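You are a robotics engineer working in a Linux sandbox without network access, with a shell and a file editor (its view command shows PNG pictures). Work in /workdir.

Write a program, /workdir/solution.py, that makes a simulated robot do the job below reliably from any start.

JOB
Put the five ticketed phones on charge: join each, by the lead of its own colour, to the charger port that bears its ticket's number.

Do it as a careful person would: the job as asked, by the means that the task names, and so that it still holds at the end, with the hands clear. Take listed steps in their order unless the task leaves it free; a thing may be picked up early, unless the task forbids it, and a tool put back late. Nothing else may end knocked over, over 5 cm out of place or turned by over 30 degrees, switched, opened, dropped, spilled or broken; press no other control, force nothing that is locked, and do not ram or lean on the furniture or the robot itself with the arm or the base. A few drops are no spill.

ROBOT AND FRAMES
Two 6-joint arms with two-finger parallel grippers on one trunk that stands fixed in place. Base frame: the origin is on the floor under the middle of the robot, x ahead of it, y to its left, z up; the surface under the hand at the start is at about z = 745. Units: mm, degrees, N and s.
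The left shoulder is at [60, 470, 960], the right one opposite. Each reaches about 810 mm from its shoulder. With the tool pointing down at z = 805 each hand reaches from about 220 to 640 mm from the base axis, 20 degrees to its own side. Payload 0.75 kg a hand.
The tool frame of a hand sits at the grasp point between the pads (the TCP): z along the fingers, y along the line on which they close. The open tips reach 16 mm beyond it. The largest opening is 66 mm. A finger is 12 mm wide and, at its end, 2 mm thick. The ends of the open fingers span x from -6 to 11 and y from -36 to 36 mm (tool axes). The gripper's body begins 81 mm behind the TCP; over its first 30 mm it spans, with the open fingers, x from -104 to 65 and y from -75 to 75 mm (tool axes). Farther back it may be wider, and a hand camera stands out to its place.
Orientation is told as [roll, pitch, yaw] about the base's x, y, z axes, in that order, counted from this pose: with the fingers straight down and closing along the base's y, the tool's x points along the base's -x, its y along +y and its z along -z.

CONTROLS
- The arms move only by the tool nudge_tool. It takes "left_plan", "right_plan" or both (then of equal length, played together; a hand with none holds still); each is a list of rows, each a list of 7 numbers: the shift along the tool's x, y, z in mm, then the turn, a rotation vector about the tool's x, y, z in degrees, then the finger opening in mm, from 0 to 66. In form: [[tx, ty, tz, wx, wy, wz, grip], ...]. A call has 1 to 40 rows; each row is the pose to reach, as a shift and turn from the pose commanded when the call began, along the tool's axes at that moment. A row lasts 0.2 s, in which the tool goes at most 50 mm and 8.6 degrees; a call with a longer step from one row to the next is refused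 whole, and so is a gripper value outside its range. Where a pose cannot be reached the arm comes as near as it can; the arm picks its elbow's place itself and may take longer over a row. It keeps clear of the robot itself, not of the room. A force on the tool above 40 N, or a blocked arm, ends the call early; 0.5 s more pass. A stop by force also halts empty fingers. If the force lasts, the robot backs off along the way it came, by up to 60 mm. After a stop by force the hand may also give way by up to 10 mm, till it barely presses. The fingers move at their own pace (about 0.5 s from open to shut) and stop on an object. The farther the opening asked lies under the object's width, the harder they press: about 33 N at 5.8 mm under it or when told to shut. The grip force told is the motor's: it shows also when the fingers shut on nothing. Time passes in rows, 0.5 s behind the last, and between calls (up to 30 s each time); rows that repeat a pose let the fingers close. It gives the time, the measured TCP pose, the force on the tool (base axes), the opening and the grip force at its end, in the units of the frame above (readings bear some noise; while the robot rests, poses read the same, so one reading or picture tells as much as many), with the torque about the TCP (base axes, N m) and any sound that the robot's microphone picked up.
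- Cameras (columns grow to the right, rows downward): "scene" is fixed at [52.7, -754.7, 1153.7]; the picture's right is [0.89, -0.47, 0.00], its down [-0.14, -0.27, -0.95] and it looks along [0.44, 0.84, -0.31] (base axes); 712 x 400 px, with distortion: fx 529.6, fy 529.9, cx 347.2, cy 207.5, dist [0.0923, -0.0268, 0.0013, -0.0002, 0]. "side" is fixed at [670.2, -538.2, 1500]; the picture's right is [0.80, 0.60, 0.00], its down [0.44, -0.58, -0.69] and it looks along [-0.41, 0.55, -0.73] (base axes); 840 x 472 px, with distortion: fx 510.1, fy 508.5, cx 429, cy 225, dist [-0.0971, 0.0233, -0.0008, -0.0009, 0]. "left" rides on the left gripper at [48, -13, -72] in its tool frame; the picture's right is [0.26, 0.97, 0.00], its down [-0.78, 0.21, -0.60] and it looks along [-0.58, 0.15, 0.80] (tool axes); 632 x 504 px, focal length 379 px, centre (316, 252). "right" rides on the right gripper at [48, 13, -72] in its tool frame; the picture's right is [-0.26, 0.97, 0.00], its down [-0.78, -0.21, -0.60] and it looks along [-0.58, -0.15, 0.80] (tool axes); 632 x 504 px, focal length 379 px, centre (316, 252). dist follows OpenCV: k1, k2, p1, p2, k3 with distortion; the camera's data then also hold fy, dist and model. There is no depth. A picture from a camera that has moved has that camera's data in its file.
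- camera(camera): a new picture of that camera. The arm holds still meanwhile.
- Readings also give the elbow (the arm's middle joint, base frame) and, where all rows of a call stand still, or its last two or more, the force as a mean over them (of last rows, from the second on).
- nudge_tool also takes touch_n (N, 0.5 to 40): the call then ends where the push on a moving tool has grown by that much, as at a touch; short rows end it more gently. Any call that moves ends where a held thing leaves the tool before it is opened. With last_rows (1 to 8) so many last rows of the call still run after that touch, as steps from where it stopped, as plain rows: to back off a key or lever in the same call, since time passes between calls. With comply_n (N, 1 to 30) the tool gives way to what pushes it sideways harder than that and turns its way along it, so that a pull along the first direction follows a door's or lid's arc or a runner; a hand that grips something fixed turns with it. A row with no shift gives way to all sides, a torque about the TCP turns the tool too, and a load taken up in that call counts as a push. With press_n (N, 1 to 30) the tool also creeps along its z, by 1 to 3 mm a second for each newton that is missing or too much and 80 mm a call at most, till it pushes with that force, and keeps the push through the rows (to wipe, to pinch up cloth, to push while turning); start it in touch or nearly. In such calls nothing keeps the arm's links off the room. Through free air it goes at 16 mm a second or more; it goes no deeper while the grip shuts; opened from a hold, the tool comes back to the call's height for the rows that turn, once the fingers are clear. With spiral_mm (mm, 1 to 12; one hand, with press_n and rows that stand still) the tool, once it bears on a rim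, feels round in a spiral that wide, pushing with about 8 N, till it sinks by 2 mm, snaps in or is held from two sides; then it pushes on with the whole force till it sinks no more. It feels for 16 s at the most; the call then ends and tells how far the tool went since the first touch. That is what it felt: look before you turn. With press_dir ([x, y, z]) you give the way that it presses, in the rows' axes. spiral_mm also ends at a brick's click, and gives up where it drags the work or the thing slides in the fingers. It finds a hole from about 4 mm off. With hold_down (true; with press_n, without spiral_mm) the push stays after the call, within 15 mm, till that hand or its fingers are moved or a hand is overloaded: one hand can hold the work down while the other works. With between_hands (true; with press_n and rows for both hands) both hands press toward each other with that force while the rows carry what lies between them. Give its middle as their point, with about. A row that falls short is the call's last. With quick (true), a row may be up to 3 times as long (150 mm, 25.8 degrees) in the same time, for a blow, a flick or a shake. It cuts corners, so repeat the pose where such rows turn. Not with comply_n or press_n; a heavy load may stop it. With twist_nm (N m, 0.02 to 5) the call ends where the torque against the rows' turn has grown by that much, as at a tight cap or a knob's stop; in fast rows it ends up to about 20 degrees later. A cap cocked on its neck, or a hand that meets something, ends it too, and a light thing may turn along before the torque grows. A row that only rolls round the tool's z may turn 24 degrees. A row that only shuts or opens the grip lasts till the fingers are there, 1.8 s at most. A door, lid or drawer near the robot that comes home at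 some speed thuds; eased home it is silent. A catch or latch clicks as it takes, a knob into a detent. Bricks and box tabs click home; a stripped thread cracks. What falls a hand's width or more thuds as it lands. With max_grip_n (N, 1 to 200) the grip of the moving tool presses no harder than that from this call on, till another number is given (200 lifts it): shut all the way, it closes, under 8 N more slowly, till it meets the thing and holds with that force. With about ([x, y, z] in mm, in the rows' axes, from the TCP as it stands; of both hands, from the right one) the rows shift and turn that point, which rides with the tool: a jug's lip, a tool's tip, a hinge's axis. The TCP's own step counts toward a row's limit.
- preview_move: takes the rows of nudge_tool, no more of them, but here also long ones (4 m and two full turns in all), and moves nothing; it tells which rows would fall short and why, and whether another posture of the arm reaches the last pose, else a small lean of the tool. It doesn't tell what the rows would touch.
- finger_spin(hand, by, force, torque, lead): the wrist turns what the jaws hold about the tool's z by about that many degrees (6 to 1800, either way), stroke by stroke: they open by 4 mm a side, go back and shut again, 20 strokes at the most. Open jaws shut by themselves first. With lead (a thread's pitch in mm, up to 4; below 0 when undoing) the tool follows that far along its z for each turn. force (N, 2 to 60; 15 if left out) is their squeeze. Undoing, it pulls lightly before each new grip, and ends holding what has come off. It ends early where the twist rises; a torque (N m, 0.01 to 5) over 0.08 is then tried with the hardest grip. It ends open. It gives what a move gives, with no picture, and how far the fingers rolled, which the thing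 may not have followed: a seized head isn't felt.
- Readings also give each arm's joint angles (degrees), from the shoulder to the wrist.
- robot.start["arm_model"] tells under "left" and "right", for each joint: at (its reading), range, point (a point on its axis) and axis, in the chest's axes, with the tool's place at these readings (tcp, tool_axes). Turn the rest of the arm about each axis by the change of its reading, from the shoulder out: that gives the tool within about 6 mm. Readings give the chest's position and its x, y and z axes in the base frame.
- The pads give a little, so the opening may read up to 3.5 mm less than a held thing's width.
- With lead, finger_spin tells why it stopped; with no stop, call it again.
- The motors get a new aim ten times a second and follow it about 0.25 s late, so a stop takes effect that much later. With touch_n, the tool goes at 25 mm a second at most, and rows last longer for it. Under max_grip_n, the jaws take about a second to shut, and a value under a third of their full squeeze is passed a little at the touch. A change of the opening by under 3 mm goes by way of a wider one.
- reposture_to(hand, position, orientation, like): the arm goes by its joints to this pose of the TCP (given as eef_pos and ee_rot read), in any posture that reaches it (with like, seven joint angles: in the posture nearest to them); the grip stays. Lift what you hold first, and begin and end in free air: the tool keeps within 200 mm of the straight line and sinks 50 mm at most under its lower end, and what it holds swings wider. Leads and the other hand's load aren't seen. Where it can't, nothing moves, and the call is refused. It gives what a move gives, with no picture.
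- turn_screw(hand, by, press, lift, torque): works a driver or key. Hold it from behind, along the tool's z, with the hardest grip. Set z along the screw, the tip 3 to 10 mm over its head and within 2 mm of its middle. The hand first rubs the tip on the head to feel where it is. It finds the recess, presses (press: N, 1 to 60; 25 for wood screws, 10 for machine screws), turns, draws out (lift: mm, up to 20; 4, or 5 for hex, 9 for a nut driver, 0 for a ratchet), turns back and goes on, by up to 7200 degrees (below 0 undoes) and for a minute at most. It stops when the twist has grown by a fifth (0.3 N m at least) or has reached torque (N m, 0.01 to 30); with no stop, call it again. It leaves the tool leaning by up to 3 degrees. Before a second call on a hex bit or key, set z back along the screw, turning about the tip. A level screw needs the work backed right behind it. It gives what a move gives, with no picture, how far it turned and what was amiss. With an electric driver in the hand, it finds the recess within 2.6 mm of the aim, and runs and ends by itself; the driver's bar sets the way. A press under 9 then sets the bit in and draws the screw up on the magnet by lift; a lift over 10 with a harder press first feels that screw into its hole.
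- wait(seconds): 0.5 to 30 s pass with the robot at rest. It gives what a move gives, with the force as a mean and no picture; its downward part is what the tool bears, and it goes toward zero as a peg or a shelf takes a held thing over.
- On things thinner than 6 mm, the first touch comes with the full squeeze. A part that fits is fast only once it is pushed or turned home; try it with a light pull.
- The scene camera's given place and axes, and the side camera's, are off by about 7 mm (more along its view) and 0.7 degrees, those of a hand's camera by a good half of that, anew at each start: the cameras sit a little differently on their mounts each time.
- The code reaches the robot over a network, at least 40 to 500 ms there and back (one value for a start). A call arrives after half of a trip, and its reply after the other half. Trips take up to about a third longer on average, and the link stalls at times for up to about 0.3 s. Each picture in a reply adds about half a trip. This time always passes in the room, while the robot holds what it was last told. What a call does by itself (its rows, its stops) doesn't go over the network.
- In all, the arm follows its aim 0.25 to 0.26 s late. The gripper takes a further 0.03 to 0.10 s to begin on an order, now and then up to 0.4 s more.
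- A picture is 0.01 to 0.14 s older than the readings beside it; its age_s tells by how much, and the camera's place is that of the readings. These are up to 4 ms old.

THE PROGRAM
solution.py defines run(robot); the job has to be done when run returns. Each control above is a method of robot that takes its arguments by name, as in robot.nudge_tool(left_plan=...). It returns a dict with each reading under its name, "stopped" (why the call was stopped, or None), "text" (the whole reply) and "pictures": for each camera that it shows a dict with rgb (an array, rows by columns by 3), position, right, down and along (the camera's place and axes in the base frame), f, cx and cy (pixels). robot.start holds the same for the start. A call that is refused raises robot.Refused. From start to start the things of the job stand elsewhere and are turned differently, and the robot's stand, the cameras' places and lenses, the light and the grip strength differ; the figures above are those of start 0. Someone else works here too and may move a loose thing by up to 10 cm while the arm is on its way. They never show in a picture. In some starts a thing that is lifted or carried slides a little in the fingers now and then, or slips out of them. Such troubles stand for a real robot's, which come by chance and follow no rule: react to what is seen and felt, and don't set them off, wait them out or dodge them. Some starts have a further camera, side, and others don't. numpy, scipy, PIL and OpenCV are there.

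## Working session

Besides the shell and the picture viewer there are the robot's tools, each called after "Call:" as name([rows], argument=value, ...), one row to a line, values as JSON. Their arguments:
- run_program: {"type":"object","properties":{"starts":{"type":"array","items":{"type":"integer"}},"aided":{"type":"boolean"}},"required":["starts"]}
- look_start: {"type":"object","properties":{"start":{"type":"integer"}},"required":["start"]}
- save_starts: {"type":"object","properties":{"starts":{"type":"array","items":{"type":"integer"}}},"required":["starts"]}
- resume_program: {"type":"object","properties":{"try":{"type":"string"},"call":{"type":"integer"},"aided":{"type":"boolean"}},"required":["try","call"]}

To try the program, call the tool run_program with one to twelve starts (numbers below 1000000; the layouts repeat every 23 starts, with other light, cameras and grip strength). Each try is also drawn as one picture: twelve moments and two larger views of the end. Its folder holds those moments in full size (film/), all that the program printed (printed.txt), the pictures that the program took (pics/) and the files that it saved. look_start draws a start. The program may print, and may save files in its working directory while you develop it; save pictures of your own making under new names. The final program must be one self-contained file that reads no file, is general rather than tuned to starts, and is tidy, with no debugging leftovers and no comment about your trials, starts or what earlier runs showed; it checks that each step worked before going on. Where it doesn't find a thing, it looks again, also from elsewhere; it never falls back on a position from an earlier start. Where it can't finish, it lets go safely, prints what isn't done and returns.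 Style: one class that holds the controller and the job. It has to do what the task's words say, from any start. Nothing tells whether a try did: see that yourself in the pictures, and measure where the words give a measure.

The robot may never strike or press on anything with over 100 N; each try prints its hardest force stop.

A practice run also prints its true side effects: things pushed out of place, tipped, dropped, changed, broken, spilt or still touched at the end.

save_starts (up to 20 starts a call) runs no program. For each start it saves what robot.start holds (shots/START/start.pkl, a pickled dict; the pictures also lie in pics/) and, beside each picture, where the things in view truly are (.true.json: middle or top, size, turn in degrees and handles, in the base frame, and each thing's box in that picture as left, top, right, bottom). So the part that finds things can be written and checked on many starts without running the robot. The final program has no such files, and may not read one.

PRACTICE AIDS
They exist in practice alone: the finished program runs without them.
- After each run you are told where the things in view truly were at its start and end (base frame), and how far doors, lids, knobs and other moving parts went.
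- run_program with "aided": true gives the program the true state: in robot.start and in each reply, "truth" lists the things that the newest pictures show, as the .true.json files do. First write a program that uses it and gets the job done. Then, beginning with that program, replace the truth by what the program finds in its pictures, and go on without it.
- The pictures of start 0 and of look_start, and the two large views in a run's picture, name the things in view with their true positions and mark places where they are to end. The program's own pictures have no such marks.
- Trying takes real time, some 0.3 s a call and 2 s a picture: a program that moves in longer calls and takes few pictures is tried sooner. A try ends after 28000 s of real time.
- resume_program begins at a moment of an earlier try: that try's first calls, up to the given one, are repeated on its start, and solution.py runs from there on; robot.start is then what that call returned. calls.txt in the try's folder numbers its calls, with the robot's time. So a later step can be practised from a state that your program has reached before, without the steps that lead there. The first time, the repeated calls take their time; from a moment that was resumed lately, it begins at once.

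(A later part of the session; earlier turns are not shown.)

```bash
cd /workdir && cat src/c_sight.py src/d_things.py
```

```text
    # ------------------------------------------------------------------ sight

    def new_view(self, arm, picture):
        """A picture with the table's grey made white, split into channels and classes of colour."""
        rgb = cv2.GaussianBlur(np.asarray(picture["rgb"], np.float32), (0, 0), 0.7)
        if arm.white is None:
            high, low = rgb.max(2), rgb.min(2)
            arm.white = np.median(rgb[(high > 70) & (high < 240) & (low > 0.78 * high)], 0)
        rgb /= arm.white
        hue, saturation, high = cv2.split(cv2.cvtColor(rgb, cv2.COLOR_RGB2HSV))
        chroma = saturation * high
        classes = np.full(hue.shape, OTHER, np.uint8)
        classes[(saturation < 0.15) & (high > 0.55)] = GREY
        classes[(np.abs(hue - 30) < 8) & (saturation > 0.25) & (saturation < 0.62) & (high > 0.25)] = WOOD
        brownish = (hue > 13) & (hue < 60) & ((hue < 38) | (saturation < 0.5))
        classes[(saturation > 0.3) & (high > 0.3) & ~brownish] = PAINT
        classes[(high < 0.5) & (chroma < 0.09)] = DARK
        view = SimpleNamespace(focal=picture["f"], centre=np.array([picture["cx"], picture["cy"]]), hue=hue,
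                               channels=[high - chroma, high, (rgb[..., 0] - rgb[..., 2]) * 1.5, chroma, None],
                               classes=classes, size=np.array(hue.shape[::-1]))
        view.covered = self.finger_mask(arm, view)
        return view

    def finger_mask(self, arm, view):
        """The pixels that the hand itself, or the plug in it, takes up."""
        hulls = [(FINGER_HULL + (0, arm.width / 2, 0)) * (1, side, 1) for side in (-1, 1)]
        hulls = [np.int32(project(view, self.mount(arm), hull)) for hull in hulls]
        mask = cv2.morphologyEx(np.uint8(view.classes == DARK), cv2.MORPH_OPEN, np.ones((25, 25)))
        mask[:max(hull[0, 1] for hull in hulls) + 15] = 0
        for hull in hulls:
            cv2.fillConvexPoly(mask, cv2.convexHull(hull), 1)
        mask = cv2.dilate(mask, np.ones((5, 5)))
        if arm.held:
            (length, width, height), nose = arm.held.size.body, arm.held.size.nose
            for box in (corners((-length - 40, 0), width, height), corners((0, nose[0]), *nose[1:])):
                fill(mask, view, self.mount(arm), carry(arm.held.in_hand, box), 1)
        return mask

    def look(self, arm):
        """Takes a picture, and corrects the arm's estimate by what it shows of the rack."""
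        picture = self.robot.camera(camera=arm.name)["pictures"][arm.name]
        arm.joints = self.backward(arm, self.camera_reading(picture) @ inverse(arm.mount), arm.joints)[0]
        view = self.new_view(arm, picture)
        self.age_estimate(arm)
        view.rack_points = self.sight_rack(arm, view)
        view.camera = self.camera(arm)
        return view

    def age_estimate(self, arm):
        """The slack of the joints is the less known, the farther they have moved."""
        kept = np.ones(len(arm.state))
        kept[SLACK] = 0.97 * np.exp(-np.linalg.norm(arm.joints - arm.last_seen) / (70 * DEG))
        arm.state, arm.last_seen = arm.state * kept, arm.joints
        arm.covariance = arm.covariance * np.outer(kept, kept) + np.diag((1 - kept ** 2) * FIRST_SPREAD ** 2)

    @staticmethod
    def match_edges(view, camera, edges, reach, hidden):
        """Seeks each edge point across its edge; gives the points, where they were found and the edges' normals."""
        outward = unit(np.cross(edges.tangent, edges.point - camera[:3, 3]))
        outward *= -np.sign(np.sum(outward * edges.higher, 1, keepdims=True))
        points = edges.point + outward * edges.radius[:, None]
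        pixels = project(view, camera, points)
        normals = unit(project(view, camera, points + edges.tangent) - pixels)[:, ::-1] * (-1, 1)
        normals *= np.sign(np.sum((pixels - project(view, camera, points + outward)) * normals, 1, keepdims=True))
        shown = edges.shown & np.all((pixels > 4) & (pixels < view.size - 5), 1)
        shown &= (points - camera[:3, 3]) @ camera[:3, 2] > 20
        offsets = np.arange(-reach - 1.5, reach + 1.6, 0.5)
        lines = pixels[:, None] + offsets[:, None] * normals[:, None]
        profiles = np.zeros(lines.shape[:2])
        for channel in set(edges.channel):
            profiles[edges.channel == channel] = sample(view.channels[channel], lines[edges.channel == channel])
        rise, offsets = profiles[:, 4:] - profiles[:, :-4], offsets[3:-3]
        best = np.argmax(rise[:, 1:-1] * (1 - 0.4 * (offsets / reach) ** 2), 1)
        left, peak, right = (rise[np.arange(len(rise)), best + k] for k in range(3))
        fraction = np.clip(0.5 * (left - right) / np.minimum(left - 2 * peak + right, -1e-6), -1, 1)
        hits = pixels + (offsets[best] + 0.5 * fraction)[:, None] * normals
        if hidden is not None:
            shown &= ~sample(hidden, hits[:, None] + np.array([[-2], [0], [2]]) * normals[:, None]).any(1)
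        found = shown & (peak > 0.07) & (peak >= np.maximum(left, right))
        return points[found], hits[found], normals[found], shown.sum()

    def fit_edges(self, view, camera_at, edges_from, prior, covariance, guess, reaches, hidden=None):
        """Finds the parameters at which a model's edges lie on those of the picture."""
        information, spread = np.linalg.inv(covariance), np.sqrt(np.diag(covariance))
        result = SimpleNamespace(value=prior, covariance=covariance, agreeing=0, share=0.0)
        for reach in reaches:
            camera = camera_at(guess)
            points, hits, normals, shown = self.match_edges(view, camera, edges_from(camera[:3, 3]), reach, hidden)
            if len(points) < 8:
                return result
            for _ in range(2):
                misses, jacobian = slope(lambda value: np.sum((project(view, camera_at(value), points) - hits) * normals, 1),
                                         guess, spread * 1e-3)
                scale = 0.5 * reach
                weighted = jacobian.T / (1 + (misses / scale) ** 2) ** 2 / scale ** 2
                system = weighted @ jacobian + information
                guess = guess - np.linalg.solve(system, weighted @ misses + information @ (guess - prior))
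        agreeing = np.sum(np.abs(misses) < 1.2)
        return SimpleNamespace(value=guess, covariance=np.linalg.inv(system), agreeing=agreeing, share=agreeing / shown)

    def sight_fingers(self, arm):
        """Finds where the camera sits on the hand, from the outline of the open fingers."""
        view = self.new_view(arm, self.robot.start["pictures"][arm.name])
        view.channels[HIGH] = np.minimum(view.channels[HIGH], 1.0)
        edges, smooth = finger_edges(arm.width), cv2.GaussianBlur(np.minimum(view.channels[HIGH], 0.6), (0, 0), 2)
        shifts = np.array(list(itertools.product(range(-14, 15), range(-14, 15), range(-12, 13, 3))), float)
        points = edges.point - (shifts @ arm.mount[:3, :3].T)[:, None]
        across = unit(np.cross(edges.tangent, edges.point - arm.mount[:3, 3]))
        across *= np.sign(np.sum(across * edges.higher, 1, keepdims=True))
        contrast = sum(side * sample(smooth, project(view, arm.mount, points + side * across), 0.4) for side in (-1, 1))
        guess = arm.state.copy()
        guess[MOUNT][3:] = shifts[contrast.sum(1).argmax()]
        fit = self.fit_edges(view, lambda state: self.mount(arm, state), lambda eye: edges,
                             arm.state, arm.covariance, guess, (8, 5, 3, 2, 1.5))
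        if fit.share > 0.4:
            arm.state, arm.covariance = fit.value, fit.covariance

    def sight_rack(self, arm, view):
        """Corrects the estimate by the rack's edges; gives the number of edge points that agree with it."""
        camera = self.camera(arm)
        _, jacobian = slope(lambda state: twist(inverse(camera) @ self.camera(arm, state)), arm.state, FIRST_SPREAD * 1e-3)
        doubt = jacobian @ arm.covariance @ jacobian.T
        distance = np.hypot(camera[0, 3], camera[2, 3] - HOLE_HEIGHT)
        blur = view.focal * np.sqrt(np.trace(doubt[:3, :3]) + np.trace(doubt[3:, 3:]) / distance ** 2)
        guess, needed, taken = arm.state, 12, {plug.hole for plug in self.plugs if plug.seated}
        if blur > 15:
            guess = guess + arm.covariance @ jacobian.T @ np.linalg.solve(doubt, self.seek_rack(view, camera, doubt))
            needed = 80
        reaches = [reach for reach in (10, 7, 4, 3, 2, 2) if reach < max(4 * blur, 5)]
        fit = self.fit_edges(view, lambda state: self.camera(arm, state), lambda eye: rack_edges(eye, taken),
                             arm.state, arm.covariance, guess, reaches, view.covered)
        if fit.agreeing < needed or fit.share < 0.45:
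            return 0
        arm.state, arm.covariance = fit.value, fit.covariance
        return fit.agreeing

    def seek_rack(self, view, camera, doubt):
        """The change of the camera's pose at which the rack's colours best match the picture."""
        points, kinds = rack_patches()
        local = carry(inverse(camera), points)
        scores = [cv2.GaussianBlur(np.float32((view.classes == kind) * 2.0 - 0.7) * (1 - view.covered), (0, 0), 2)
                  for kind in range(OTHER)]
        changes = self.random.multivariate_normal(np.zeros(6), doubt, 12000)
        for scatter in (0.3, 0.2, 0.12, 0.07, 0.04, 0.02, 0):
            seen = (local - changes[:, None, 3:]) @ Rotation.from_rotvec(changes[:, :3]).as_matrix()
            pixels = project(view, np.eye(4), seen)
            score = sum(sample(image, pixels[:, kinds == kind]).sum(1) for kind, image in enumerate(scores))
            score -= np.sum(changes @ np.linalg.inv(doubt) * changes, 1)
            best = changes[np.argsort(-score)[:60]]
            spread = np.cov(best.T) * 0.2 + np.diag([0.05] * 3 + [20] * 3) ** 2 * scatter ** 2
            changes = np.r_[best, best.repeat(40, 0) + self.random.multivariate_normal(np.zeros(6), spread, 2400)]
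        return best[0]

    # ------------------------------------------------------------------ tickets and plugs

    @staticmethod
    def patch(view, middle, half, shape):
        """The pixels of a level rectangle, or None if the picture does not show all of it."""
        x, y = np.meshgrid(*(np.linspace(h, -h, count) for h, count in zip(half, shape)), indexing="ij")
        pixels = project(view, view.camera, np.dstack([x, y, 0 * x]) + middle)
        hidden = sample(view.covered, pixels, 1).any()
        return None if hidden or blocked(view.camera[:3, 3], np.array([middle], float), *CHARGER)[0] else pixels

    def read_tickets(self, views):
        """Pairs each phone with the port whose label looks like its ticket's number; False if one is not seen well."""
        def clearest(middle, half, shape):
            seen = [(view, self.patch(view, middle, half, shape)) for view in views if view.rack_points]
            seen = [(view, pixels) for view, pixels in seen if pixels is not None]
            return max(seen, key=lambda pair: np.prod(np.ptp(pair[1], axis=(0, 1))), default=None)

        tickets = [clearest((35.5, y, 47), (16, 12), (33, 25)) for y in BAYS]
        labels = [clearest((17.7, y, 70), (16.6, 13.1), (39, 31)) for y in PORTS]
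        cases = [clearest((9, y, 47), (4, 15), (5, 15)) for y in BAYS]
        if any(seen is None for seen in tickets + labels + cases):
            return False
        tickets, labels = ([sample(view.channels[HIGH], pixels) for view, pixels in seen] for seen in (tickets, labels))
        likeness = np.array([[cv2.matchTemplate(label, ticket, cv2.TM_CCOEFF_NORMED).max() for label in labels]
                             for ticket in tickets])
        bays, ports = linear_sum_assignment(-likeness)
        if likeness[bays, ports].min() < 0.7:
            return False
        for number, (port, (view, pixels)) in enumerate(zip(ports, cases)):
            hues, chroma, high = (sample(image, np.round(pixels))
                                  for image in (view.hue * DEG, view.channels[CHROMA], view.channels[HIGH]))
            lead = SimpleNamespace(number=number, hue=np.arctan2(np.median(np.sin(hues)), np.median(np.cos(hues))),
                                   strength=np.median(chroma / (high + DIMNESS)))
            large, small = (SimpleNamespace(lead=lead, kind=kind, hole=hole, size=PLUGS[kind], seated=False, seen=False,
                                            pose=frame(shift=(-100, hole, 0)), turns=0, setbacks=0, mistakes=[], spots=[])
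                            for kind, hole in (("large", PORTS[port]), ("small", BAYS[number])))
            large.partner, small.partner, lead.plugs = small, large, (large, small)
            self.leads.append(lead)
            self.plugs += [large, small]
        return True

    @staticmethod
    def tint(view, lead, strictness=2):
        """How strongly each pixel shows a lead's colour; without strictness, blurred edges stay where they are."""
        away = view.hue * np.float32(DEG) - np.float32(lead.hue)
        likeness = np.cos(away) - strictness * np.abs(np.sin(away))
        return 3 * view.channels[CHROMA] * (np.maximum(likeness, 0) if strictness else likeness)

    def chart(self, view):
        """Sorts a picture's pixels by the leads' colours, and draws what it shows of the table into the map."""
        view.labels = np.full(view.hue.shape, FREE, np.uint8)
        for lead in self.leads:
            view.labels[self.tint(view, lead) > 1.2 * lead.strength * (view.channels[HIGH] + DIMNESS)] = lead.number
        free, round_it = view.labels == FREE, np.ones((7, 7))
        view.labels[free & (cv2.erode(view.labels, round_it) < cv2.dilate(view.labels * ~free, round_it))] = SEAM
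        rays = unit(np.dstack([np.indices(view.size).T - view.centre, np.full(view.hue.shape, view.focal)]))
        too_far = -rays @ view.camera[2, :3] < max(0.42, view.camera[2, 3] / 450)
        view.loose = np.where(too_far | (view.covered > 0), np.uint8(UNSEEN), view.labels)
        for number, bay in enumerate(BAYS):
            phone = corners((-2, PHONE[0]), *PHONE[1:]) + (0, bay, HOLE_HEIGHT)
            view.loose[fill(np.full_like(view.labels, UNSEEN), view, view.camera, phone, number) == view.labels] = UNSEEN
        for plug in self.plugs:
            if plug.seated:
                fill(view.loose, view, view.camera, carry(seat_of(plug), corners((-28, 0), 20, 10)), UNSEEN)
        view.layers = [layer(view, height, 2) for height in LAYERS]
        view.table = layer(view, LAYERS[0])
        self.table = np.where(view.table == UNSEEN, self.table, view.table)
        self.views.append(view)

    def lumps(self, lead):
        """Places where the recent pictures agree on a lump of a lead's colour, thicker than its cable."""
        scores, found = [], []
        for number, height in enumerate(LAYERS):
            total, least, count = 0, 1, 0
            for labels in (view.layers[number] for view in self.views):
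                own, leads, unseen = (cv2.GaussianBlur(np.float32(part), (0, 0), 2.25)
                                      for part in (labels == lead.number, labels < FREE, labels == UNSEEN))
                bulk = own / (1 - 0.7 * (leads - own)) - 3 * np.maximum(cv2.blur(own, (31, 31)) - 0.25, 0)
                seen = unseen < 0.3
                total, least, count = total + bulk * seen, np.minimum(least, np.where(seen, bulk, 1)), count + seen
            scores.append((count > (number > 0)) * (total / np.maximum(count, 1) + least) / 2 - height / 1000)
        best = np.max(scores, 0)
        while len(found) < 8 and best.max() > 0.42:
            row, column = np.unravel_index(best.argmax(), best.shape)
            height = LAYERS[np.argmax([score[row, column] for score in scores])]
            found.append(np.r_[MAP_CORNER + (2 * row, 2 * column), height])
            cv2.circle(best, (int(column), int(row)), 7, 0, -1)
        return found

    def spot_plug(self, plug):
        """Where the recent pictures most likely show a loose plug, or None."""
        loose, best = [end for end in plug.lead.plugs if not end.seated], None
        fits = [self.refit(end) for end in loose if end.seen]
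        for place in [None, *self.lumps(plug.lead)]:
            if place is not None:
                fits += [self.fit_plug(end, *guess) for end in loose for guess in self.guesses(end, place)]
            fits = sorted(filter(None, fits), key=lambda fit: -fit.merit)
            best = next((fit for fit in fits if fit.plug is plug and (fit is fits[0] or apart(fit.pose, fits[0].pose) > 12)), None)
            if best and best.quality > 0.85:
                break
        return best

    def refit(self, plug):
        return self.fit_plug(plug, angles_of(plug.pose), middle_of(plug.pose))

    def witnesses(self, place):
        """The recent pictures that show all round a place; the three closest, the closest first."""
        ring = place + grid((-14, 0, 14), (-14, 0, 14), (0,))[None]
        views = [view for view in self.views if (place - view.camera[:3, 3]) @ view.camera[:3, 2] > 20
                 and np.sum(sample(view.loose, project(view, view.camera, ring), UNSEEN) == UNSEEN) < 4]
        return sorted(views, key=lambda view: np.linalg.norm(place - view.camera[:3, 3]))[:3]

    @staticmethod
    def match_stencil(views, plug, angles, places):
        """How well a plug's stencil matches the pictures at each of some angles, and at which of the places."""
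        worth = np.array([[0.6] * FREE + [1, 0], [0.3] * FREE + [-1, 0]])
        worth[:, plug.lead.number] = -1, 1
        turns = Rotation.from_euler("xyz", angles, degrees=True).as_matrix()
        above = places[:, 2] - resting_height(plug.size, turns)[:, None]
        scores = np.minimum(above + 1, 0) / 20 - np.clip(above, 0, 25) / 400 - np.abs(angles) @ [[0.0005], [0.001], [0]]
        for view in views:
            points, weights = plug_stencil(plug.size, unit(places.mean(0) - view.camera[:3, 3]) @ turns)
            pixels = project(view, view.camera, np.float32(points @ turns.transpose(0, 2, 1))[:, None] + np.float32(places[:, None]))
            labels = sample(view.loose, pixels.reshape(-1, len(weights), 2), UNSEEN)
            scores += (worth[np.int8(weights > 0), labels] @ np.abs(weights)).reshape(scores.shape) / len(views)
        return scores.max(1), places[scores.argmax(1)]

    def guesses(self, plug, place):
        """Two ways, of different headings, in which a plug may lie near a place: its angles and its middle."""
        steps = np.arange(-10, 10.1, 2.5)
        angles = grid((0, 90), (0, -35, 35) if place[2] > 10 else (0,), range(0, 360, 15))
        scores, places = self.match_stencil(self.witnesses(place), plug, angles, place + grid(steps, steps, (0,)))
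        first = scores.argmax()
        second = np.argmax(scores * (np.cos((angles[:, 2] - angles[first, 2]) * DEG) < 0.7))
        return [(angles[index], places[index]) for index in (first, second) if scores[index] > max(0.4, scores[first] - 0.2)]

    def fit_plug(self, plug, angles, place):
        """Fits a loose plug: first its stencil to its colour in several pictures, then its outline to the closest."""
        views = self.witnesses(place)
        if not views:
            return None
        view, ray = views[0], place - views[0].camera[:3, 3]
        ways = np.array([(1, 0, 0), (0, 1, 0), ray / ray[2]])
        for scale in (1, 1, 1, 0.5, 0.25):
            steps = np.array([0, -scale, scale])
            turns = grid((0, 90), angles[1] + 14 * steps, angles[2] + 8 * steps)
            scores, places = self.match_stencil(views, plug, turns, place + grid(2 * steps, 2 * steps, 7 * steps) @ ways)
            angles, place = turns[scores.argmax()], places[scores.argmax()]
        if scores.max() < 0.45:
            return None
        guess = frame(Rotation.from_euler("xyz", angles, degrees=True).as_rotvec(), place)
        guess = shifted(guess, ways[2] * max(resting_height(plug.size, guess[:3, :3]) - place[2], -2))
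        guess = guess @ frame(shift=(plug.size.body[0] / 2, 0, 0))
        view.channels[TINT] = self.tint(view, plug.lead)
        hidden = np.uint8((view.loose != FREE) & (view.loose != plug.lead.number))
        reaches = np.maximum(np.array([3, 2, 1.2, 0.8]) * view.focal / np.linalg.norm(ray), 2)
        fit = self.fit_edges(view, lambda change: inverse(nudged(guess, change)) @ view.camera,
                             lambda eye: plug_edges(eye, plug.size), np.zeros(6),
                             np.diag([3 * DEG, 5 * DEG, 5 * DEG, 3, 2, 2]) ** 2, np.zeros(6), reaches, hidden)
        pose = nudged(guess, fit.value) if fit.share > 0.45 else guess
        quality = 0.7 * scores.max() + 0.3 * fit.share
        merit = quality - 0.1 * sum(apart(pose, mistake) < 10 for mistake in plug.mistakes[-3:])
        if plug.seen:
            merit += 0.15 * same_place(pose, plug.pose) - min(apart(pose, plug.pose), 150) / 2500
        close = sum(np.linalg.norm(place - each.camera[:3, 3]) < 2 * NEAR_LOOK for each in views)
        return SimpleNamespace(plug=plug, pose=pose, quality=quality, merit=merit, close_looks=close, score=scores.max(), share=fit.share)

    def sight_held_plug(self, arm, view):
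        """Finds how the plug sits between the fingers; False if it is not seen there."""
        plug, middle, opening = arm.held, frame(shift=(-12, 0, 0)), arm.width + PAD_GIVE
        last = cant_of(inverse(plug.in_hand))
        square = plug.in_hand @ middle @ frame((last * DEG, 0, 0))
        spread = np.diag([5 * DEG, 12 * DEG, 2 * DEG, 5, 0.4, 4]) ** 2

        def placed(change):
            return nudged(square, np.r_[0, change[1:]]) @ frame((-change[0], 0, 0)) @ inverse(middle)

        def fitted(cant, guess, reaches):
            return self.fit_edges(view, lambda change: inverse(placed(change)) @ self.mount(arm),
                                  lambda eye: plug_edges(eye, plug.size, placed(guess), opening),
                                  np.r_[cant * DEG, np.zeros(5)], spread, guess, reaches)

        view.channels[TINT], fits = self.tint(view, plug.lead), []
        cants = [cant for cant in (last, *sorted(range(-75, 91, 15), key=abs))
                 if abs(np.abs([np.cos(cant * DEG), np.sin(cant * DEG)]) @ plug.size.body[1:] - opening) < 1.5]
        for cant, (pitch, along, up) in itertools.product(cants, HELD_GUESSES):
            fit = fitted(cant, np.array([cant * DEG, pitch * DEG, 0, along, 0, up]), (12, 8, 5, 3))
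            fits.append((fit.share * fit.agreeing * (1 - abs(cant - last) / 400), cant, fit))
            if fit.share > (0.72 if abs(cant) < 8 else 0.85):
                break
        _, cant, best = max(fits, key=lambda entry: entry[0], default=(0, 0, None))
        if best is None or best.share < 0.5:
            return False
        view.channels[TINT] = self.tint(view, plug.lead, 0)
        plug.in_hand, plug.fit = placed(fitted(cant, best.value, (2, 2, 2)).value), best
        return True

    def draped(self, arm, view):
        """Whether a picture shows another lead across the plug in the hand."""
        body = carry(arm.held.in_hand, grid(range(-20, 0, 2), range(-4, 5, 2), (0, 3)))
        labels = sample(view.labels, project(view, self.mount(arm), body[None]), UNSEEN)
        return np.mean((labels < SEAM) & (labels != arm.held.lead.number)) > 0.06

    @staticmethod
    def seen_in_hole(view, plug):
        """Whether a picture shows a plug's colour where its back stands out of its hole."""
        back = carry(seat_of(plug), [[(x, y, 4) for x in (-21, -18, -15, -12) for y in (-4, 0, 4)]])
        return np.mean(sample(view.labels, project(view, view.camera, back), UNSEEN) == plug.lead.number) > 0.7
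```

```bash
cd /workdir && cat src/e_job.py
```

```text
    # ------------------------------------------------------------------ looking about

    def survey(self):
        """Finds the rack with both hands, reads the tickets and notes where the plugs lie."""
        views = []
        for arm in self.arms:
            self.sight_fingers(arm)
        for aside in ((0, 0, 0), (-40, 50, 40), (20, -30, -30)):
            for arm in self.arms:
                seen = []
                for place, pitch in (((400, 130, 960), -25), ((380, 20, 930), -10), ((400, 260, 930), -15)):
                    self.travel(arm, self.from_base(arm, np.add(place, aside) * (1, arm.side, 1), pitch=pitch))
                    seen.append(self.look(arm))
                for y in (0, 150, 260) if arm.side > 0 else (-175, -290, -360):
                    goal = hand_pose(np.add((-160, y, 150), aside), pitch=-5)
                    if any(view.rack_points for view in seen) and self.ease(arm, goal, SCANT):
                        self.travel(arm, goal)
                        seen.append(self.look(arm))
                arm.located = arm.located or sum(view.rack_points > 0 for view in seen) >= 3
                views += [view for view in seen if view.rack_points]
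            if all(arm.located for arm in self.arms) and self.read_tickets(views):
                break
        else:
            raise RuntimeError("the charger and the tickets could not be made out")
        for view in views:
            self.chart(view)
        for plug in self.plugs:
            fit = self.spot_plug(plug)
            if fit and fit.merit > 0.55:
                plug.pose, plug.seen = fit.pose, True
        for plug in self.plugs:
            plug.side = 1 if plug.pose[1, 3] > plug.partner.pose[1, 3] else -1

    def nearer_arms(self, y):
        """Both arms; first the one on whose side a place lies."""
        return sorted(self.arms, key=lambda arm: -arm.side * (y + arm.state[RACK][1]))

    def look_down(self, place, height, arms, offset=(0, 0)):
        """Looks down on a place of the table with the first hand that gets there."""
        for aside, arm in itertools.product((0, 45, 90), arms):
            x, y = min(place[0] + 24 - height / 3, -55) + offset[0], place[1] + (aside + offset[1]) * arm.side
            goal = hand_pose((x, y, height))
            if self.ease(arm, goal, SCANT) > 10:
                self.travel(arm, goal, grip=66)
                return self.chart(self.look(arm))

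    def find(self, plug):
        """Finds a plug from close above, from two sides if in doubt; looks all over the table if need be."""
        self.views, last = [], middle_of(plug.pose)[:2]
        others = grid((-80, -240), np.arange(-440, 441, 160) + self.random.uniform(-40, 40))
        others = sorted(others, key=lambda place: np.hypot(*(place - last)))
        if plug.partner.seated:
            others = [place for place in others if abs(place[1] - plug.partner.hole) < 450]
        for place, height in [(last, NEAR_LOOK), (last, WIDE_LOOK), *((place, WIDE_LOOK) for place in others)]:
            offset = (0, 0)
            for _ in range(4):
                between = abs(place[1] + self.arms[0].state[RACK][1]) < 70
                self.look_down(place, height, self.nearer_arms(plug.hole if between else place[1]), offset)
                fit = self.spot_plug(plug)
                if not fit or fit.merit < 0.5:
                    break
                plain = fit.quality > 0.82 and middle_of(fit.pose)[2] < 6 and not plug.setbacks
                if fit.close_looks + plain >= 2 and fit.merit > 0.68:
                    plug.pose, plug.seen = fit.pose, True
                    return
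                if fit.close_looks == 3:
                    break
                place, height, offset = middle_of(fit.pose), NEAR_LOOK, ((0, 0), (-45, 35), (10, -35))[fit.close_looks]
        if not fit or fit.merit < 0.45 or not fit.close_looks:
            raise RuntimeError("it was not found")
        plug.pose, plug.seen = fit.pose, True

    # ------------------------------------------------------------------ planning

    def working_order(self):
        """The plugs, lead by lead, so that few come to lie under other leads.

        A lead twists where one end is carried past the other, and would roll a loose plug over; so that is left
        for its second end.
        """
        def covers(lead, plug):
            y, (low, high) = plug.pose[1, 3], sorted(end.hole for end in lead.plugs)
            return (low < y < high) + 1.5 * max(0, 1 - min(abs(y - low), abs(y - high)) / 60)

        def hindrance(leads):
            return sum(sum(covers(lead, plug) for lead in leads[:rank]) ** 2
                       for rank, later in enumerate(leads) for plug in later.plugs)

        def strain(plug):
            span = plug.side * (plug.hole - plug.partner.pose[1, 3])
            return max(30 - span, span / 100)

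        leads = min(itertools.permutations(self.leads), key=hindrance)
        return [plug for lead in leads for plug in sorted(lead.plugs, key=strain)]

    def clutter(self, lead, place, width, opening):
        """How much of the room that the open fingers need round a part of a lead is taken up by other things.

        A cable that hangs above the table counts for less; it is known by a second picture that sees past it.
        """
        x, y = np.meshgrid(np.arange(-8, 8.1), np.arange(-opening / 2 - 3, opening / 2 + 3.1))
        pixels = cells(carry(place, np.dstack([x, y, 0 * x])))
        labels = sample(self.table, pixels, UNSEEN)
        others = (labels < FREE) & ((labels != lead.number) | (np.abs(y) > width / 2 + 2.5))
        seen = np.array([sample(view.table, pixels, UNSEEN) for view in self.witnesses(place[:3, 3])] + [labels])
        hanging = np.any((seen == FREE) | ((seen == lead.number) & (np.abs(y) < width / 2)), 0)
        return np.mean(others * (1 - 0.7 * hanging)) + 0.1 * np.mean(labels == UNSEEN)

    def trace_cable(self, plug):
        """Poses along the cable behind a lying plug, where the map shows it."""
        place, across, found = level(plug.pose) @ frame(shift=(-plug.size.body[0] - 3, 0, 0)), np.arange(-6, 6.1), []
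        place[2, 3] = CABLE
        for _ in range(22):
            place = nudged(place, (0, 0, 0, -5, 0, 0))
            own = sample(self.table, cells(carry(place, [[(0, y, 0) for y in across]])), UNSEEN)[0] == plug.lead.number
            if 3 <= own.sum() <= 9:
                aside = across[own].mean()
                place = nudged(place, (0, 0, -aside / 9, 0, aside, 0))
                found.append(place)
        return found

    def grips(self, plug):
        """Ways to take a loose plug by its body, or else by its cable; the best come first."""
        (lying, width, height), found = footing(plug), []
        squarely = width > height and abs(plug.pose[2, 0]) < 0.3
        for behind, spare in itertools.product((12.5, 16, 9.5, 19, 6, 22), (14, 8)):
            clutter = self.clutter(plug.lead, lying @ frame(shift=(-behind, 0, 0)), width, width + spare)
            for lean, reverse, cost in ((-33, False, 0), (-25, False, 0.2), (-18, False, 0.5), (0, False, 0.6), (0, True, 1.6)):
                found.append(SimpleNamespace(
                    pose=grip_on(height, lean, behind, reverse), opening=width + spare, on_body=True,
                    parting=height - 2 + (1.5 if clutter > 0.01 else 5), plugs_in=squarely and lean < 0 and 9 < behind < 20,
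                    cost=cost + 40 * clutter + abs(behind - 13) / 8 + 0.3 * (spare < 10)))
        for place in self.trace_cable(plug) if lying[2, 3] < 12 else ():
            cost = max(9 - 2.5 * plug.setbacks, 1) + 40 * self.clutter(plug.lead, place, 2 * CABLE, 15) + apart(place, lying) / 40
            for lean, reverse in ((0, False), (-25, False), (0, True)):
                found.append(SimpleNamespace(pose=inverse(lying) @ place @ grip_on(2 * CABLE, lean, 0, reverse), opening=15,
                                             on_body=False, parting=6, plugs_in=False, cost=cost + reverse - lean / 50))
        for grip in found:
            grip.cost += min(plug.setbacks, 5) * 0.7 * self.random.random()
            grip.cost += max(0, ROOM[0] - 20 - (lying @ grip.pose)[0, 3]) / 15 * (1 + plug.setbacks)
        found = [grip for grip in found if self.has_room(lying @ grip.pose, grip.opening)]
        return lying, sorted(found, key=lambda grip: grip.cost)

    def ease_at_hole(self, arm, plug, held_at):
        """With how much ease a hand that holds a plug so gets it home."""
        return self.ease(arm, seat_of(plug, -plug.size.nose[0] - 3) @ held_at, SCANT)

    def plan_leg(self, plug):
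        """The hand and the grip with which to take a plug, and whether they can plug it in as well."""
        (lying, grips), best = self.grips(plug), None
        for grip in grips:
            for rank, arm in enumerate(self.nearer_arms(plug.hole)):
                direct = grip.plugs_in and self.spare_reach(arm, seat_of(plug) @ grip.pose) > 3 + 6 * rank * (1 + plug.setbacks)
                detour = 3 + rank * (1.5 + 2 * len(plug.spots))
                if best and grip.cost + (0 if direct else detour) >= best.cost:
                    continue
                taking = self.ease(arm, lying @ grip.pose)
                if taking > 8:
                    plugging = direct and self.ease_at_hole(arm, plug, grip.pose)
                    cost = grip.cost + max(0, 20 - taking) / 15
                    cost += max(0, 20 - plugging) / 8 + 0.2 * rank if plugging > 8 else detour
                    if best is None or cost < best.cost:
                        best = SimpleNamespace(arm=arm, grip=grip, direct=plugging > 8, cost=cost)
        if best is None:
            raise RuntimeError("no hand reaches it")
        return best

    def clearances(self, plug, spots):
        """How far a plug would lie from the other leads at each of some spots."""
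        clear = np.uint8((self.table == FREE) | (self.table == plug.lead.number))
        for other in self.plugs:
            if other is not plug:
                pose, tail = seat_of(other) if other.seated else other.pose, 90 if other is plug.partner else 45
                cv2.line(clear, *np.int32(cells(carry(pose, [(5, 0, 0), (-tail, 0, 0)]))), 0, 34 if other.seated else 16)
        outline = np.array([(along, side, 0, 1) for along, width in ((-36, 0), (-24, 6), (-12, 8), (0, 8), (6, 0))
                            for side in (-width, width)])
        return sample(cv2.distanceTransform(clear, cv2.DIST_L2, 3), cells((spots @ outline.T).transpose(0, 2, 1))).min(1)

    def free_spot(self, arm, plug, held_at, near=None):
        """A clear place where this hand can lay a plug down, if can be within reach of the hand that plugs it in.

        The stiff lead swings a plug round when it is let go, the farther the more it was carried sideways.
        """
        x, y, turn = grid(range(*ROOM, 10), range(-400, 401, 10), (0, -15, 15)).T
        now = heading(plug.pose) / DEG
        swung = np.clip(now + (y - plug.pose[1, 3]) / 3.5, min(now, -60), max(now, 60))
        spots = level_poses(x, y, np.clip(swung, -60, 60) + turn)
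        taker = self.nearer_arms(plug.hole)[0]
        spare = np.min([[self.spare_reach(taker, level_poses(x, y, swung + doubt) @ grip_on(8, lean, 12.5))
                         for lean in (-33, -18, 0)] for doubt in (-15, 15)], 0)
        costs = np.maximum(25 - spare.max(0), 0) / 2 + np.clip((20 - spare[:2].max(0)) / 5, 0, 6)
        if near is not None:
            costs = np.minimum(costs, 10) + np.maximum(np.abs(np.hypot(x - near[0], y - near[1]) - 45) - 15, 0) / 3
        anchor = (seat_of(plug.partner) if plug.partner.seated else plug.partner.pose)[:2, 3]
        costs += np.abs(turn) / 8 + np.abs(y - plug.pose[1, 3]) / 60 + np.abs(x + 110) / 60
        costs += np.clip((45 - plug.side * (y - anchor[1])) / 3, 0, 15) - np.minimum(self.clearances(plug, spots), 20)
        costs += np.maximum(np.hypot(x - anchor[0], y - anchor[1]) - SLACK_SPAN, 0) / (2 if plug.partner.seated else 20)
        costs += sum(8 * np.exp(-np.hypot(x - spot[0], y - spot[1]) / 40) for spot in plug.spots)
        for index in np.argsort(costs + 1000 * (self.spare_reach(arm, spots @ held_at) < 5))[:400]:
            if self.has_room(spots[index] @ held_at, 30) and self.ease(arm, spots[index] @ held_at) > 10:
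                return spots[index]
        raise RuntimeError("there is no room to lay it down")

    # ------------------------------------------------------------------ handling a plug

    def approach(self, arm, plug, grip):
        """Brings the open fingers above a loose plug and looks whether it is still there; gives the pose to grip at."""
        goal = footing(plug)[0] @ grip.pose
        rise = max(OVER_CABLES - carry(goal, TIPS)[2], 30)
        self.travel(arm, goal @ frame(shift=(0, 0, rise / goal[2, 2])), grip=grip.opening + 14)
        view = self.look(arm)
        self.chart(view)
        fit = self.refit(plug)
        spine = project(view, view.camera, carry(plug.pose, grid(range(-21, 0, 2), (0,), (0,)))[None])
        if fit and fit.quality > 0.65 and same_place(fit.pose, plug.pose):
            plug.pose = fit.pose if grip.on_body else plug.pose
        elif np.mean(sample(view.loose, spine, UNSEEN) == FREE) > 0.35:
            raise RuntimeError("it no longer lies where it lay")
        return footing(plug)[0] @ grip.pose

    def pick(self, arm, plug, grip):
        """Takes a loose plug, draws it back from under whatever lies across it, and lifts it.

        The fingers go down shut and open only just above it, so that no other cable comes between them.
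        """
        goal = self.approach(arm, plug, grip)
        self.set_grip(arm, 1)
        self.move(arm, shifted(goal, (0, 0, grip.parting + 1)), stride=8)
        self.settle(arm, shifted(goal, (0, 0, grip.parting)), (2, 1.2, 2.5))
        self.set_grip(arm, grip.opening)
        if self.settle(arm, goal, (2.5, 2, 1)) > 3.5:
            raise RuntimeError("the fingers came down on something")
        self.set_grip(arm, 0)
        self.judge_width(arm, plug, grip)
        arm.held, plug.in_hand, here = plug, inverse(goal) @ plug.pose, self.tool(arm)
        back = unit(here[:3, 0] * (1, 1, 0)) * np.sign(-grip.pose[0, 0]) * (25 if grip.on_body else min(15 - grip.pose[0, 3], 70))
        if not self.has_room(shifted(here, 1.3 * back), arm.width) or here[0, 3] + back[0] < ROOM[0] - 40:
            back *= 0
        self.move(arm, shifted(here, back * 0.25 + (0, 0, 5)), shifted(here, back * 0.9 + (0, 0, 14)),
                  shifted(here, back + (0, 0, 45)), stride=10)

    @staticmethod
    def judge_width(arm, plug, grip):
        """Checks by the opening of the shut fingers that they hold what they should."""
        width, (_, *section) = arm.width + PAD_GIVE, plug.size.body
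        if grip.on_body and not plug.partner.seated and abs(width - plug.partner.size.body[1]) < 0.7:
            plug.pose, plug.partner.pose = plug.partner.pose, plug.pose
            raise RuntimeError("the fingers closed on the other end of its lead")
        least, most = (section[1] - 1.3, np.hypot(*section) + 0.8) if grip.on_body else (1.5, 2.3 * SLEEVE)
        if width < least:
            plug.mistakes.append(plug.pose)
        if not least < width < most:
            raise RuntimeError("the fingers did not close on it alone")

    def lay_down(self, arm, nearby):
        """Lays the held plug on a clear place: nearby, or else within reach of the hand that plugs it in."""
        plug = arm.held
        held_at = laying_pose(plug, arm.width + 12)
        spot = self.free_spot(arm, plug, held_at, (self.tool(arm) @ plug.in_hand)[:2, 3] if nearby else None)
        self.travel(arm, shifted(spot @ held_at, (0, 0, 14)))
        self.move(arm, spot @ held_at, stride=4)
        plug.pose, plug.seen, plug.mistakes = spot, False, []
        plug.spots.append(spot[:2, 3])
        self.let_go(arm)

    def let_go(self, arm, spare=12):
        self.set_grip(arm, min(arm.width + spare, 66))
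        arm.held, here = None, self.tool(arm)
        self.move(arm, shifted(here, (0, 0, 14) - here[:3, 2] * 8), shifted(here, (0, 0, 25) - here[:3, 2] * 40), stride=10)

    def check_hold(self, arm):
        """Looks how the plug sits between the fingers."""
        if not self.sight_held_plug(arm, self.look(arm)) or not fit_to_plug_in(arm.held):
            raise RuntimeError("it is not held as it should be")

    def nose(self, arm):
        """Where the tip of the held plug's nose is."""
        return carry(self.tool(arm), nose_tip(arm.held))

    def line_up(self, arm, mouth, gaps):
        """Brings the tip of the plug's nose before a place at the mouth of its hole, in ever shorter steps."""
        plug = arm.held
        for gap in gaps:
            self.move(arm, seat_of(plug, gap) @ inverse(plug.in_hand), stride=6)
            self.check_hold(arm)
        for _ in range(8):
            at = self.nose(arm)
            if at[0] > -3.5 and np.abs(at[1:] - mouth).max() < 0.6:
                break
            self.trim(arm, nose_tip(plug), (min(0.5 * at[0], -2), *mouth))

    def feed(self, arm, mouth):
        """Feeds the nose forward in short steps and pushes the harder, the more it is held up; True if it snaps in.

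        Each joint is sent beyond its place by what it yields under the push, so that the push stays straight.
        """
        wrist, way, drift = arm.command[3:], np.zeros(3), np.zeros(3)
        push, depth, inside, self.snapped = 0.0, -np.inf, False, False
        for count in range(36):
            at, shift = self.leverage(arm, nose_tip(arm.held))
            if not inside and at[0] > ENTERED:
                inside, mouth = True, at[1:]
            gained, depth = at[0] - depth, at[0]
            if gained < 0.4:
                push += 2.5 if inside else 2 if depth > -1.5 else 0.7
            if self.snapped or push > np.interp(depth, (0, ENTERED), (PUSH_FEELING, PUSH_HOME)) or np.linalg.norm(arm.force) > 30:
                break
            miss = mouth - at[1:]
            if inside:
                miss -= np.clip(miss, -0.4, 0.4)
            step = np.linalg.solve(shift[:, :3], np.r_[1.0, miss])
            way = np.where(np.abs(step) > SMALLEST_STEP, np.sign(step), way)
            drift += np.linalg.solve(shift[:, :3], np.r_[0, miss]) * 0.8 * (count > 0)
            sag, friction = self.softness(arm, arm.joints)
            command = np.r_[(arm.joints + sag)[:3] + step + drift + way * (friction[:3] - 0.08 * DEG), wrist]
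            self.send(arm, [command + push * shift[0] / STIFFNESS])
        slack = np.r_[(arm.joints + self.softness(arm, arm.joints)[0])[:3], wrist]
        self.send(arm, [(arm.command + slack) / 2, slack])
        return self.snapped and depth > ENTERED

    def plug_in(self, arm):
        plug = arm.held
        self.travel(arm, shifted(seat_of(plug, 28) @ inverse(plug.in_hand), (0, 0, 15)))
        for attempt, aside in enumerate(FEELING):
            mouth = np.add((plug.hole, HOLE_HEIGHT), aside)
            self.line_up(arm, mouth, (13,) if attempt else (24, 13))
            plug.seated = self.feed(arm, mouth)
            if not plug.seated:
                self.check_hold(arm)
                plug.seated = self.nose(arm)[0] > plug.size.nose[0] - 1
            if plug.seated:
                return self.let_go(arm, 8 if plug.kind == "large" else 16)
        raise RuntimeError("it did not go into its hole")

    def advance(self, plug):
        """Takes a plug into its hole, or else to a place from where that can be done."""
        self.find(plug)
        leg = self.plan_leg(plug)
        arms = sorted(self.arms, key=lambda arm: arm is not leg.arm)
        if leg.grip.cost > 2:
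            self.look_down(carry(plug.pose, (-65, 0, 0)), NEAR_LOOK, arms)
            leg = self.plan_leg(plug)
        arm, grip = leg.arm, leg.grip
        if grip.on_body and not leg.direct:
            self.look_down((-150, self.free_spot(arm, plug, shifted(grip.pose, (0, 0, 4)))[1, 3]), WIDE_LOOK, arms)
        self.pick(arm, plug, grip)
        if not grip.on_body:
            return self.lay_down(arm, nearby=True)
        view = self.look(arm)
        seen = self.sight_held_plug(arm, view)
        self.chart(view)
        if self.draped(arm, view) or not (seen or abs(arm.width + PAD_GIVE - plug.size.body[1]) < 1):
            raise RuntimeError("something else came up with it")
        if seen and fit_to_plug_in(plug) and self.ease_at_hole(arm, plug, inverse(plug.in_hand)) > (3 if leg.direct else 15):
            self.plug_in(arm)
        else:
            self.lay_down(arm, nearby=leg.direct)

    def recover(self, arm):
        """Brings a hand that was at work back to a safe state, empty and above the table."""
        plug, here = arm.held, self.tool(arm)
        if plug:
            plug.pose, plug.seen = frame((0, 0, heading(here @ plug.in_hand)), (min(here[0, 3], -20), here[1, 3], 0)), False
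            with contextlib.suppress(*self.troubles):
                if not (plug.kind == "small" and self.nose(arm)[0] > 1.5):
                    self.move(arm, shifted(here, (-15 * (here[0, 3] > -60), 0, 1)), stride=5)
                    if arm.width > 0.8:
                        return self.lay_down(arm, nearby=True)
        if plug or here[2, 3] < TRAVEL_HEIGHT - 15:
            with contextlib.suppress(*self.troubles):
                self.let_go(arm, 8)

    # ------------------------------------------------------------------ the job

    def inspect(self):
        """Looks at every plug that is taken to be in its hole; those that are not seen there count as loose."""
        doubtful, self.views = {plug.hole for plug in self.plugs if plug.seated}, []
        for back, height, pitch in ((-70, 150, -5), (-60, 115, -5), (-85, 105, -20)):
            for hole in sorted(doubtful):
                arm, goal = self.nearer_arms(hole)[0], hand_pose((back, hole, height), pitch=pitch)
                if hole in doubtful and self.ease(arm, goal, SCANT):
                    self.travel(arm, goal, grip=66)
                    view = self.look(arm)
                    self.chart(view)
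                    doubtful -= {plug.hole for plug in self.plugs if self.seen_in_hole(view, plug)}
        for plug in self.plugs:
            if plug.hole in doubtful:
                plug.seated, plug.seen, plug.pose = False, False, frame(shift=(-50, plug.hole, 0))
        self.popped = False

    def take_turn(self, plug):
        """Gets a plug one step on, and looks over the others when all seem to be in or one was heard to come out."""
        plug.turns += 1
        try:
            self.advance(plug)
        except self.troubles as trouble:
            print(f"Setback with the {plug.kind} plug for bay {plug.lead.number + 1}: {trouble}")
            plug.setbacks += 1
            for arm in self.arms:
                self.recover(arm)
        for _ in range(3):
            if self.popped or all(each.seated for each in self.plugs):
                with contextlib.suppress(*self.troubles):
                    return self.inspect()

    def work(self):
        try:
            self.survey()
            order = self.working_order()
            for _ in range(TURNS):
                loose = [plug for plug in order if not plug.seated]
                if loose:
                    self.take_turn(min(loose, key=lambda plug: plug.turns // TURNS_IN_A_ROW))
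        except self.troubles as trouble:
            print("Given up:", trouble)
        for arm in self.arms:
            with contextlib.suppress(*self.troubles):
                self.park(arm)
        for plug in self.plugs:
            if not plug.seated:
                print(f"Not done: the {plug.kind} plug for bay {plug.lead.number + 1} is not plugged in.")
```

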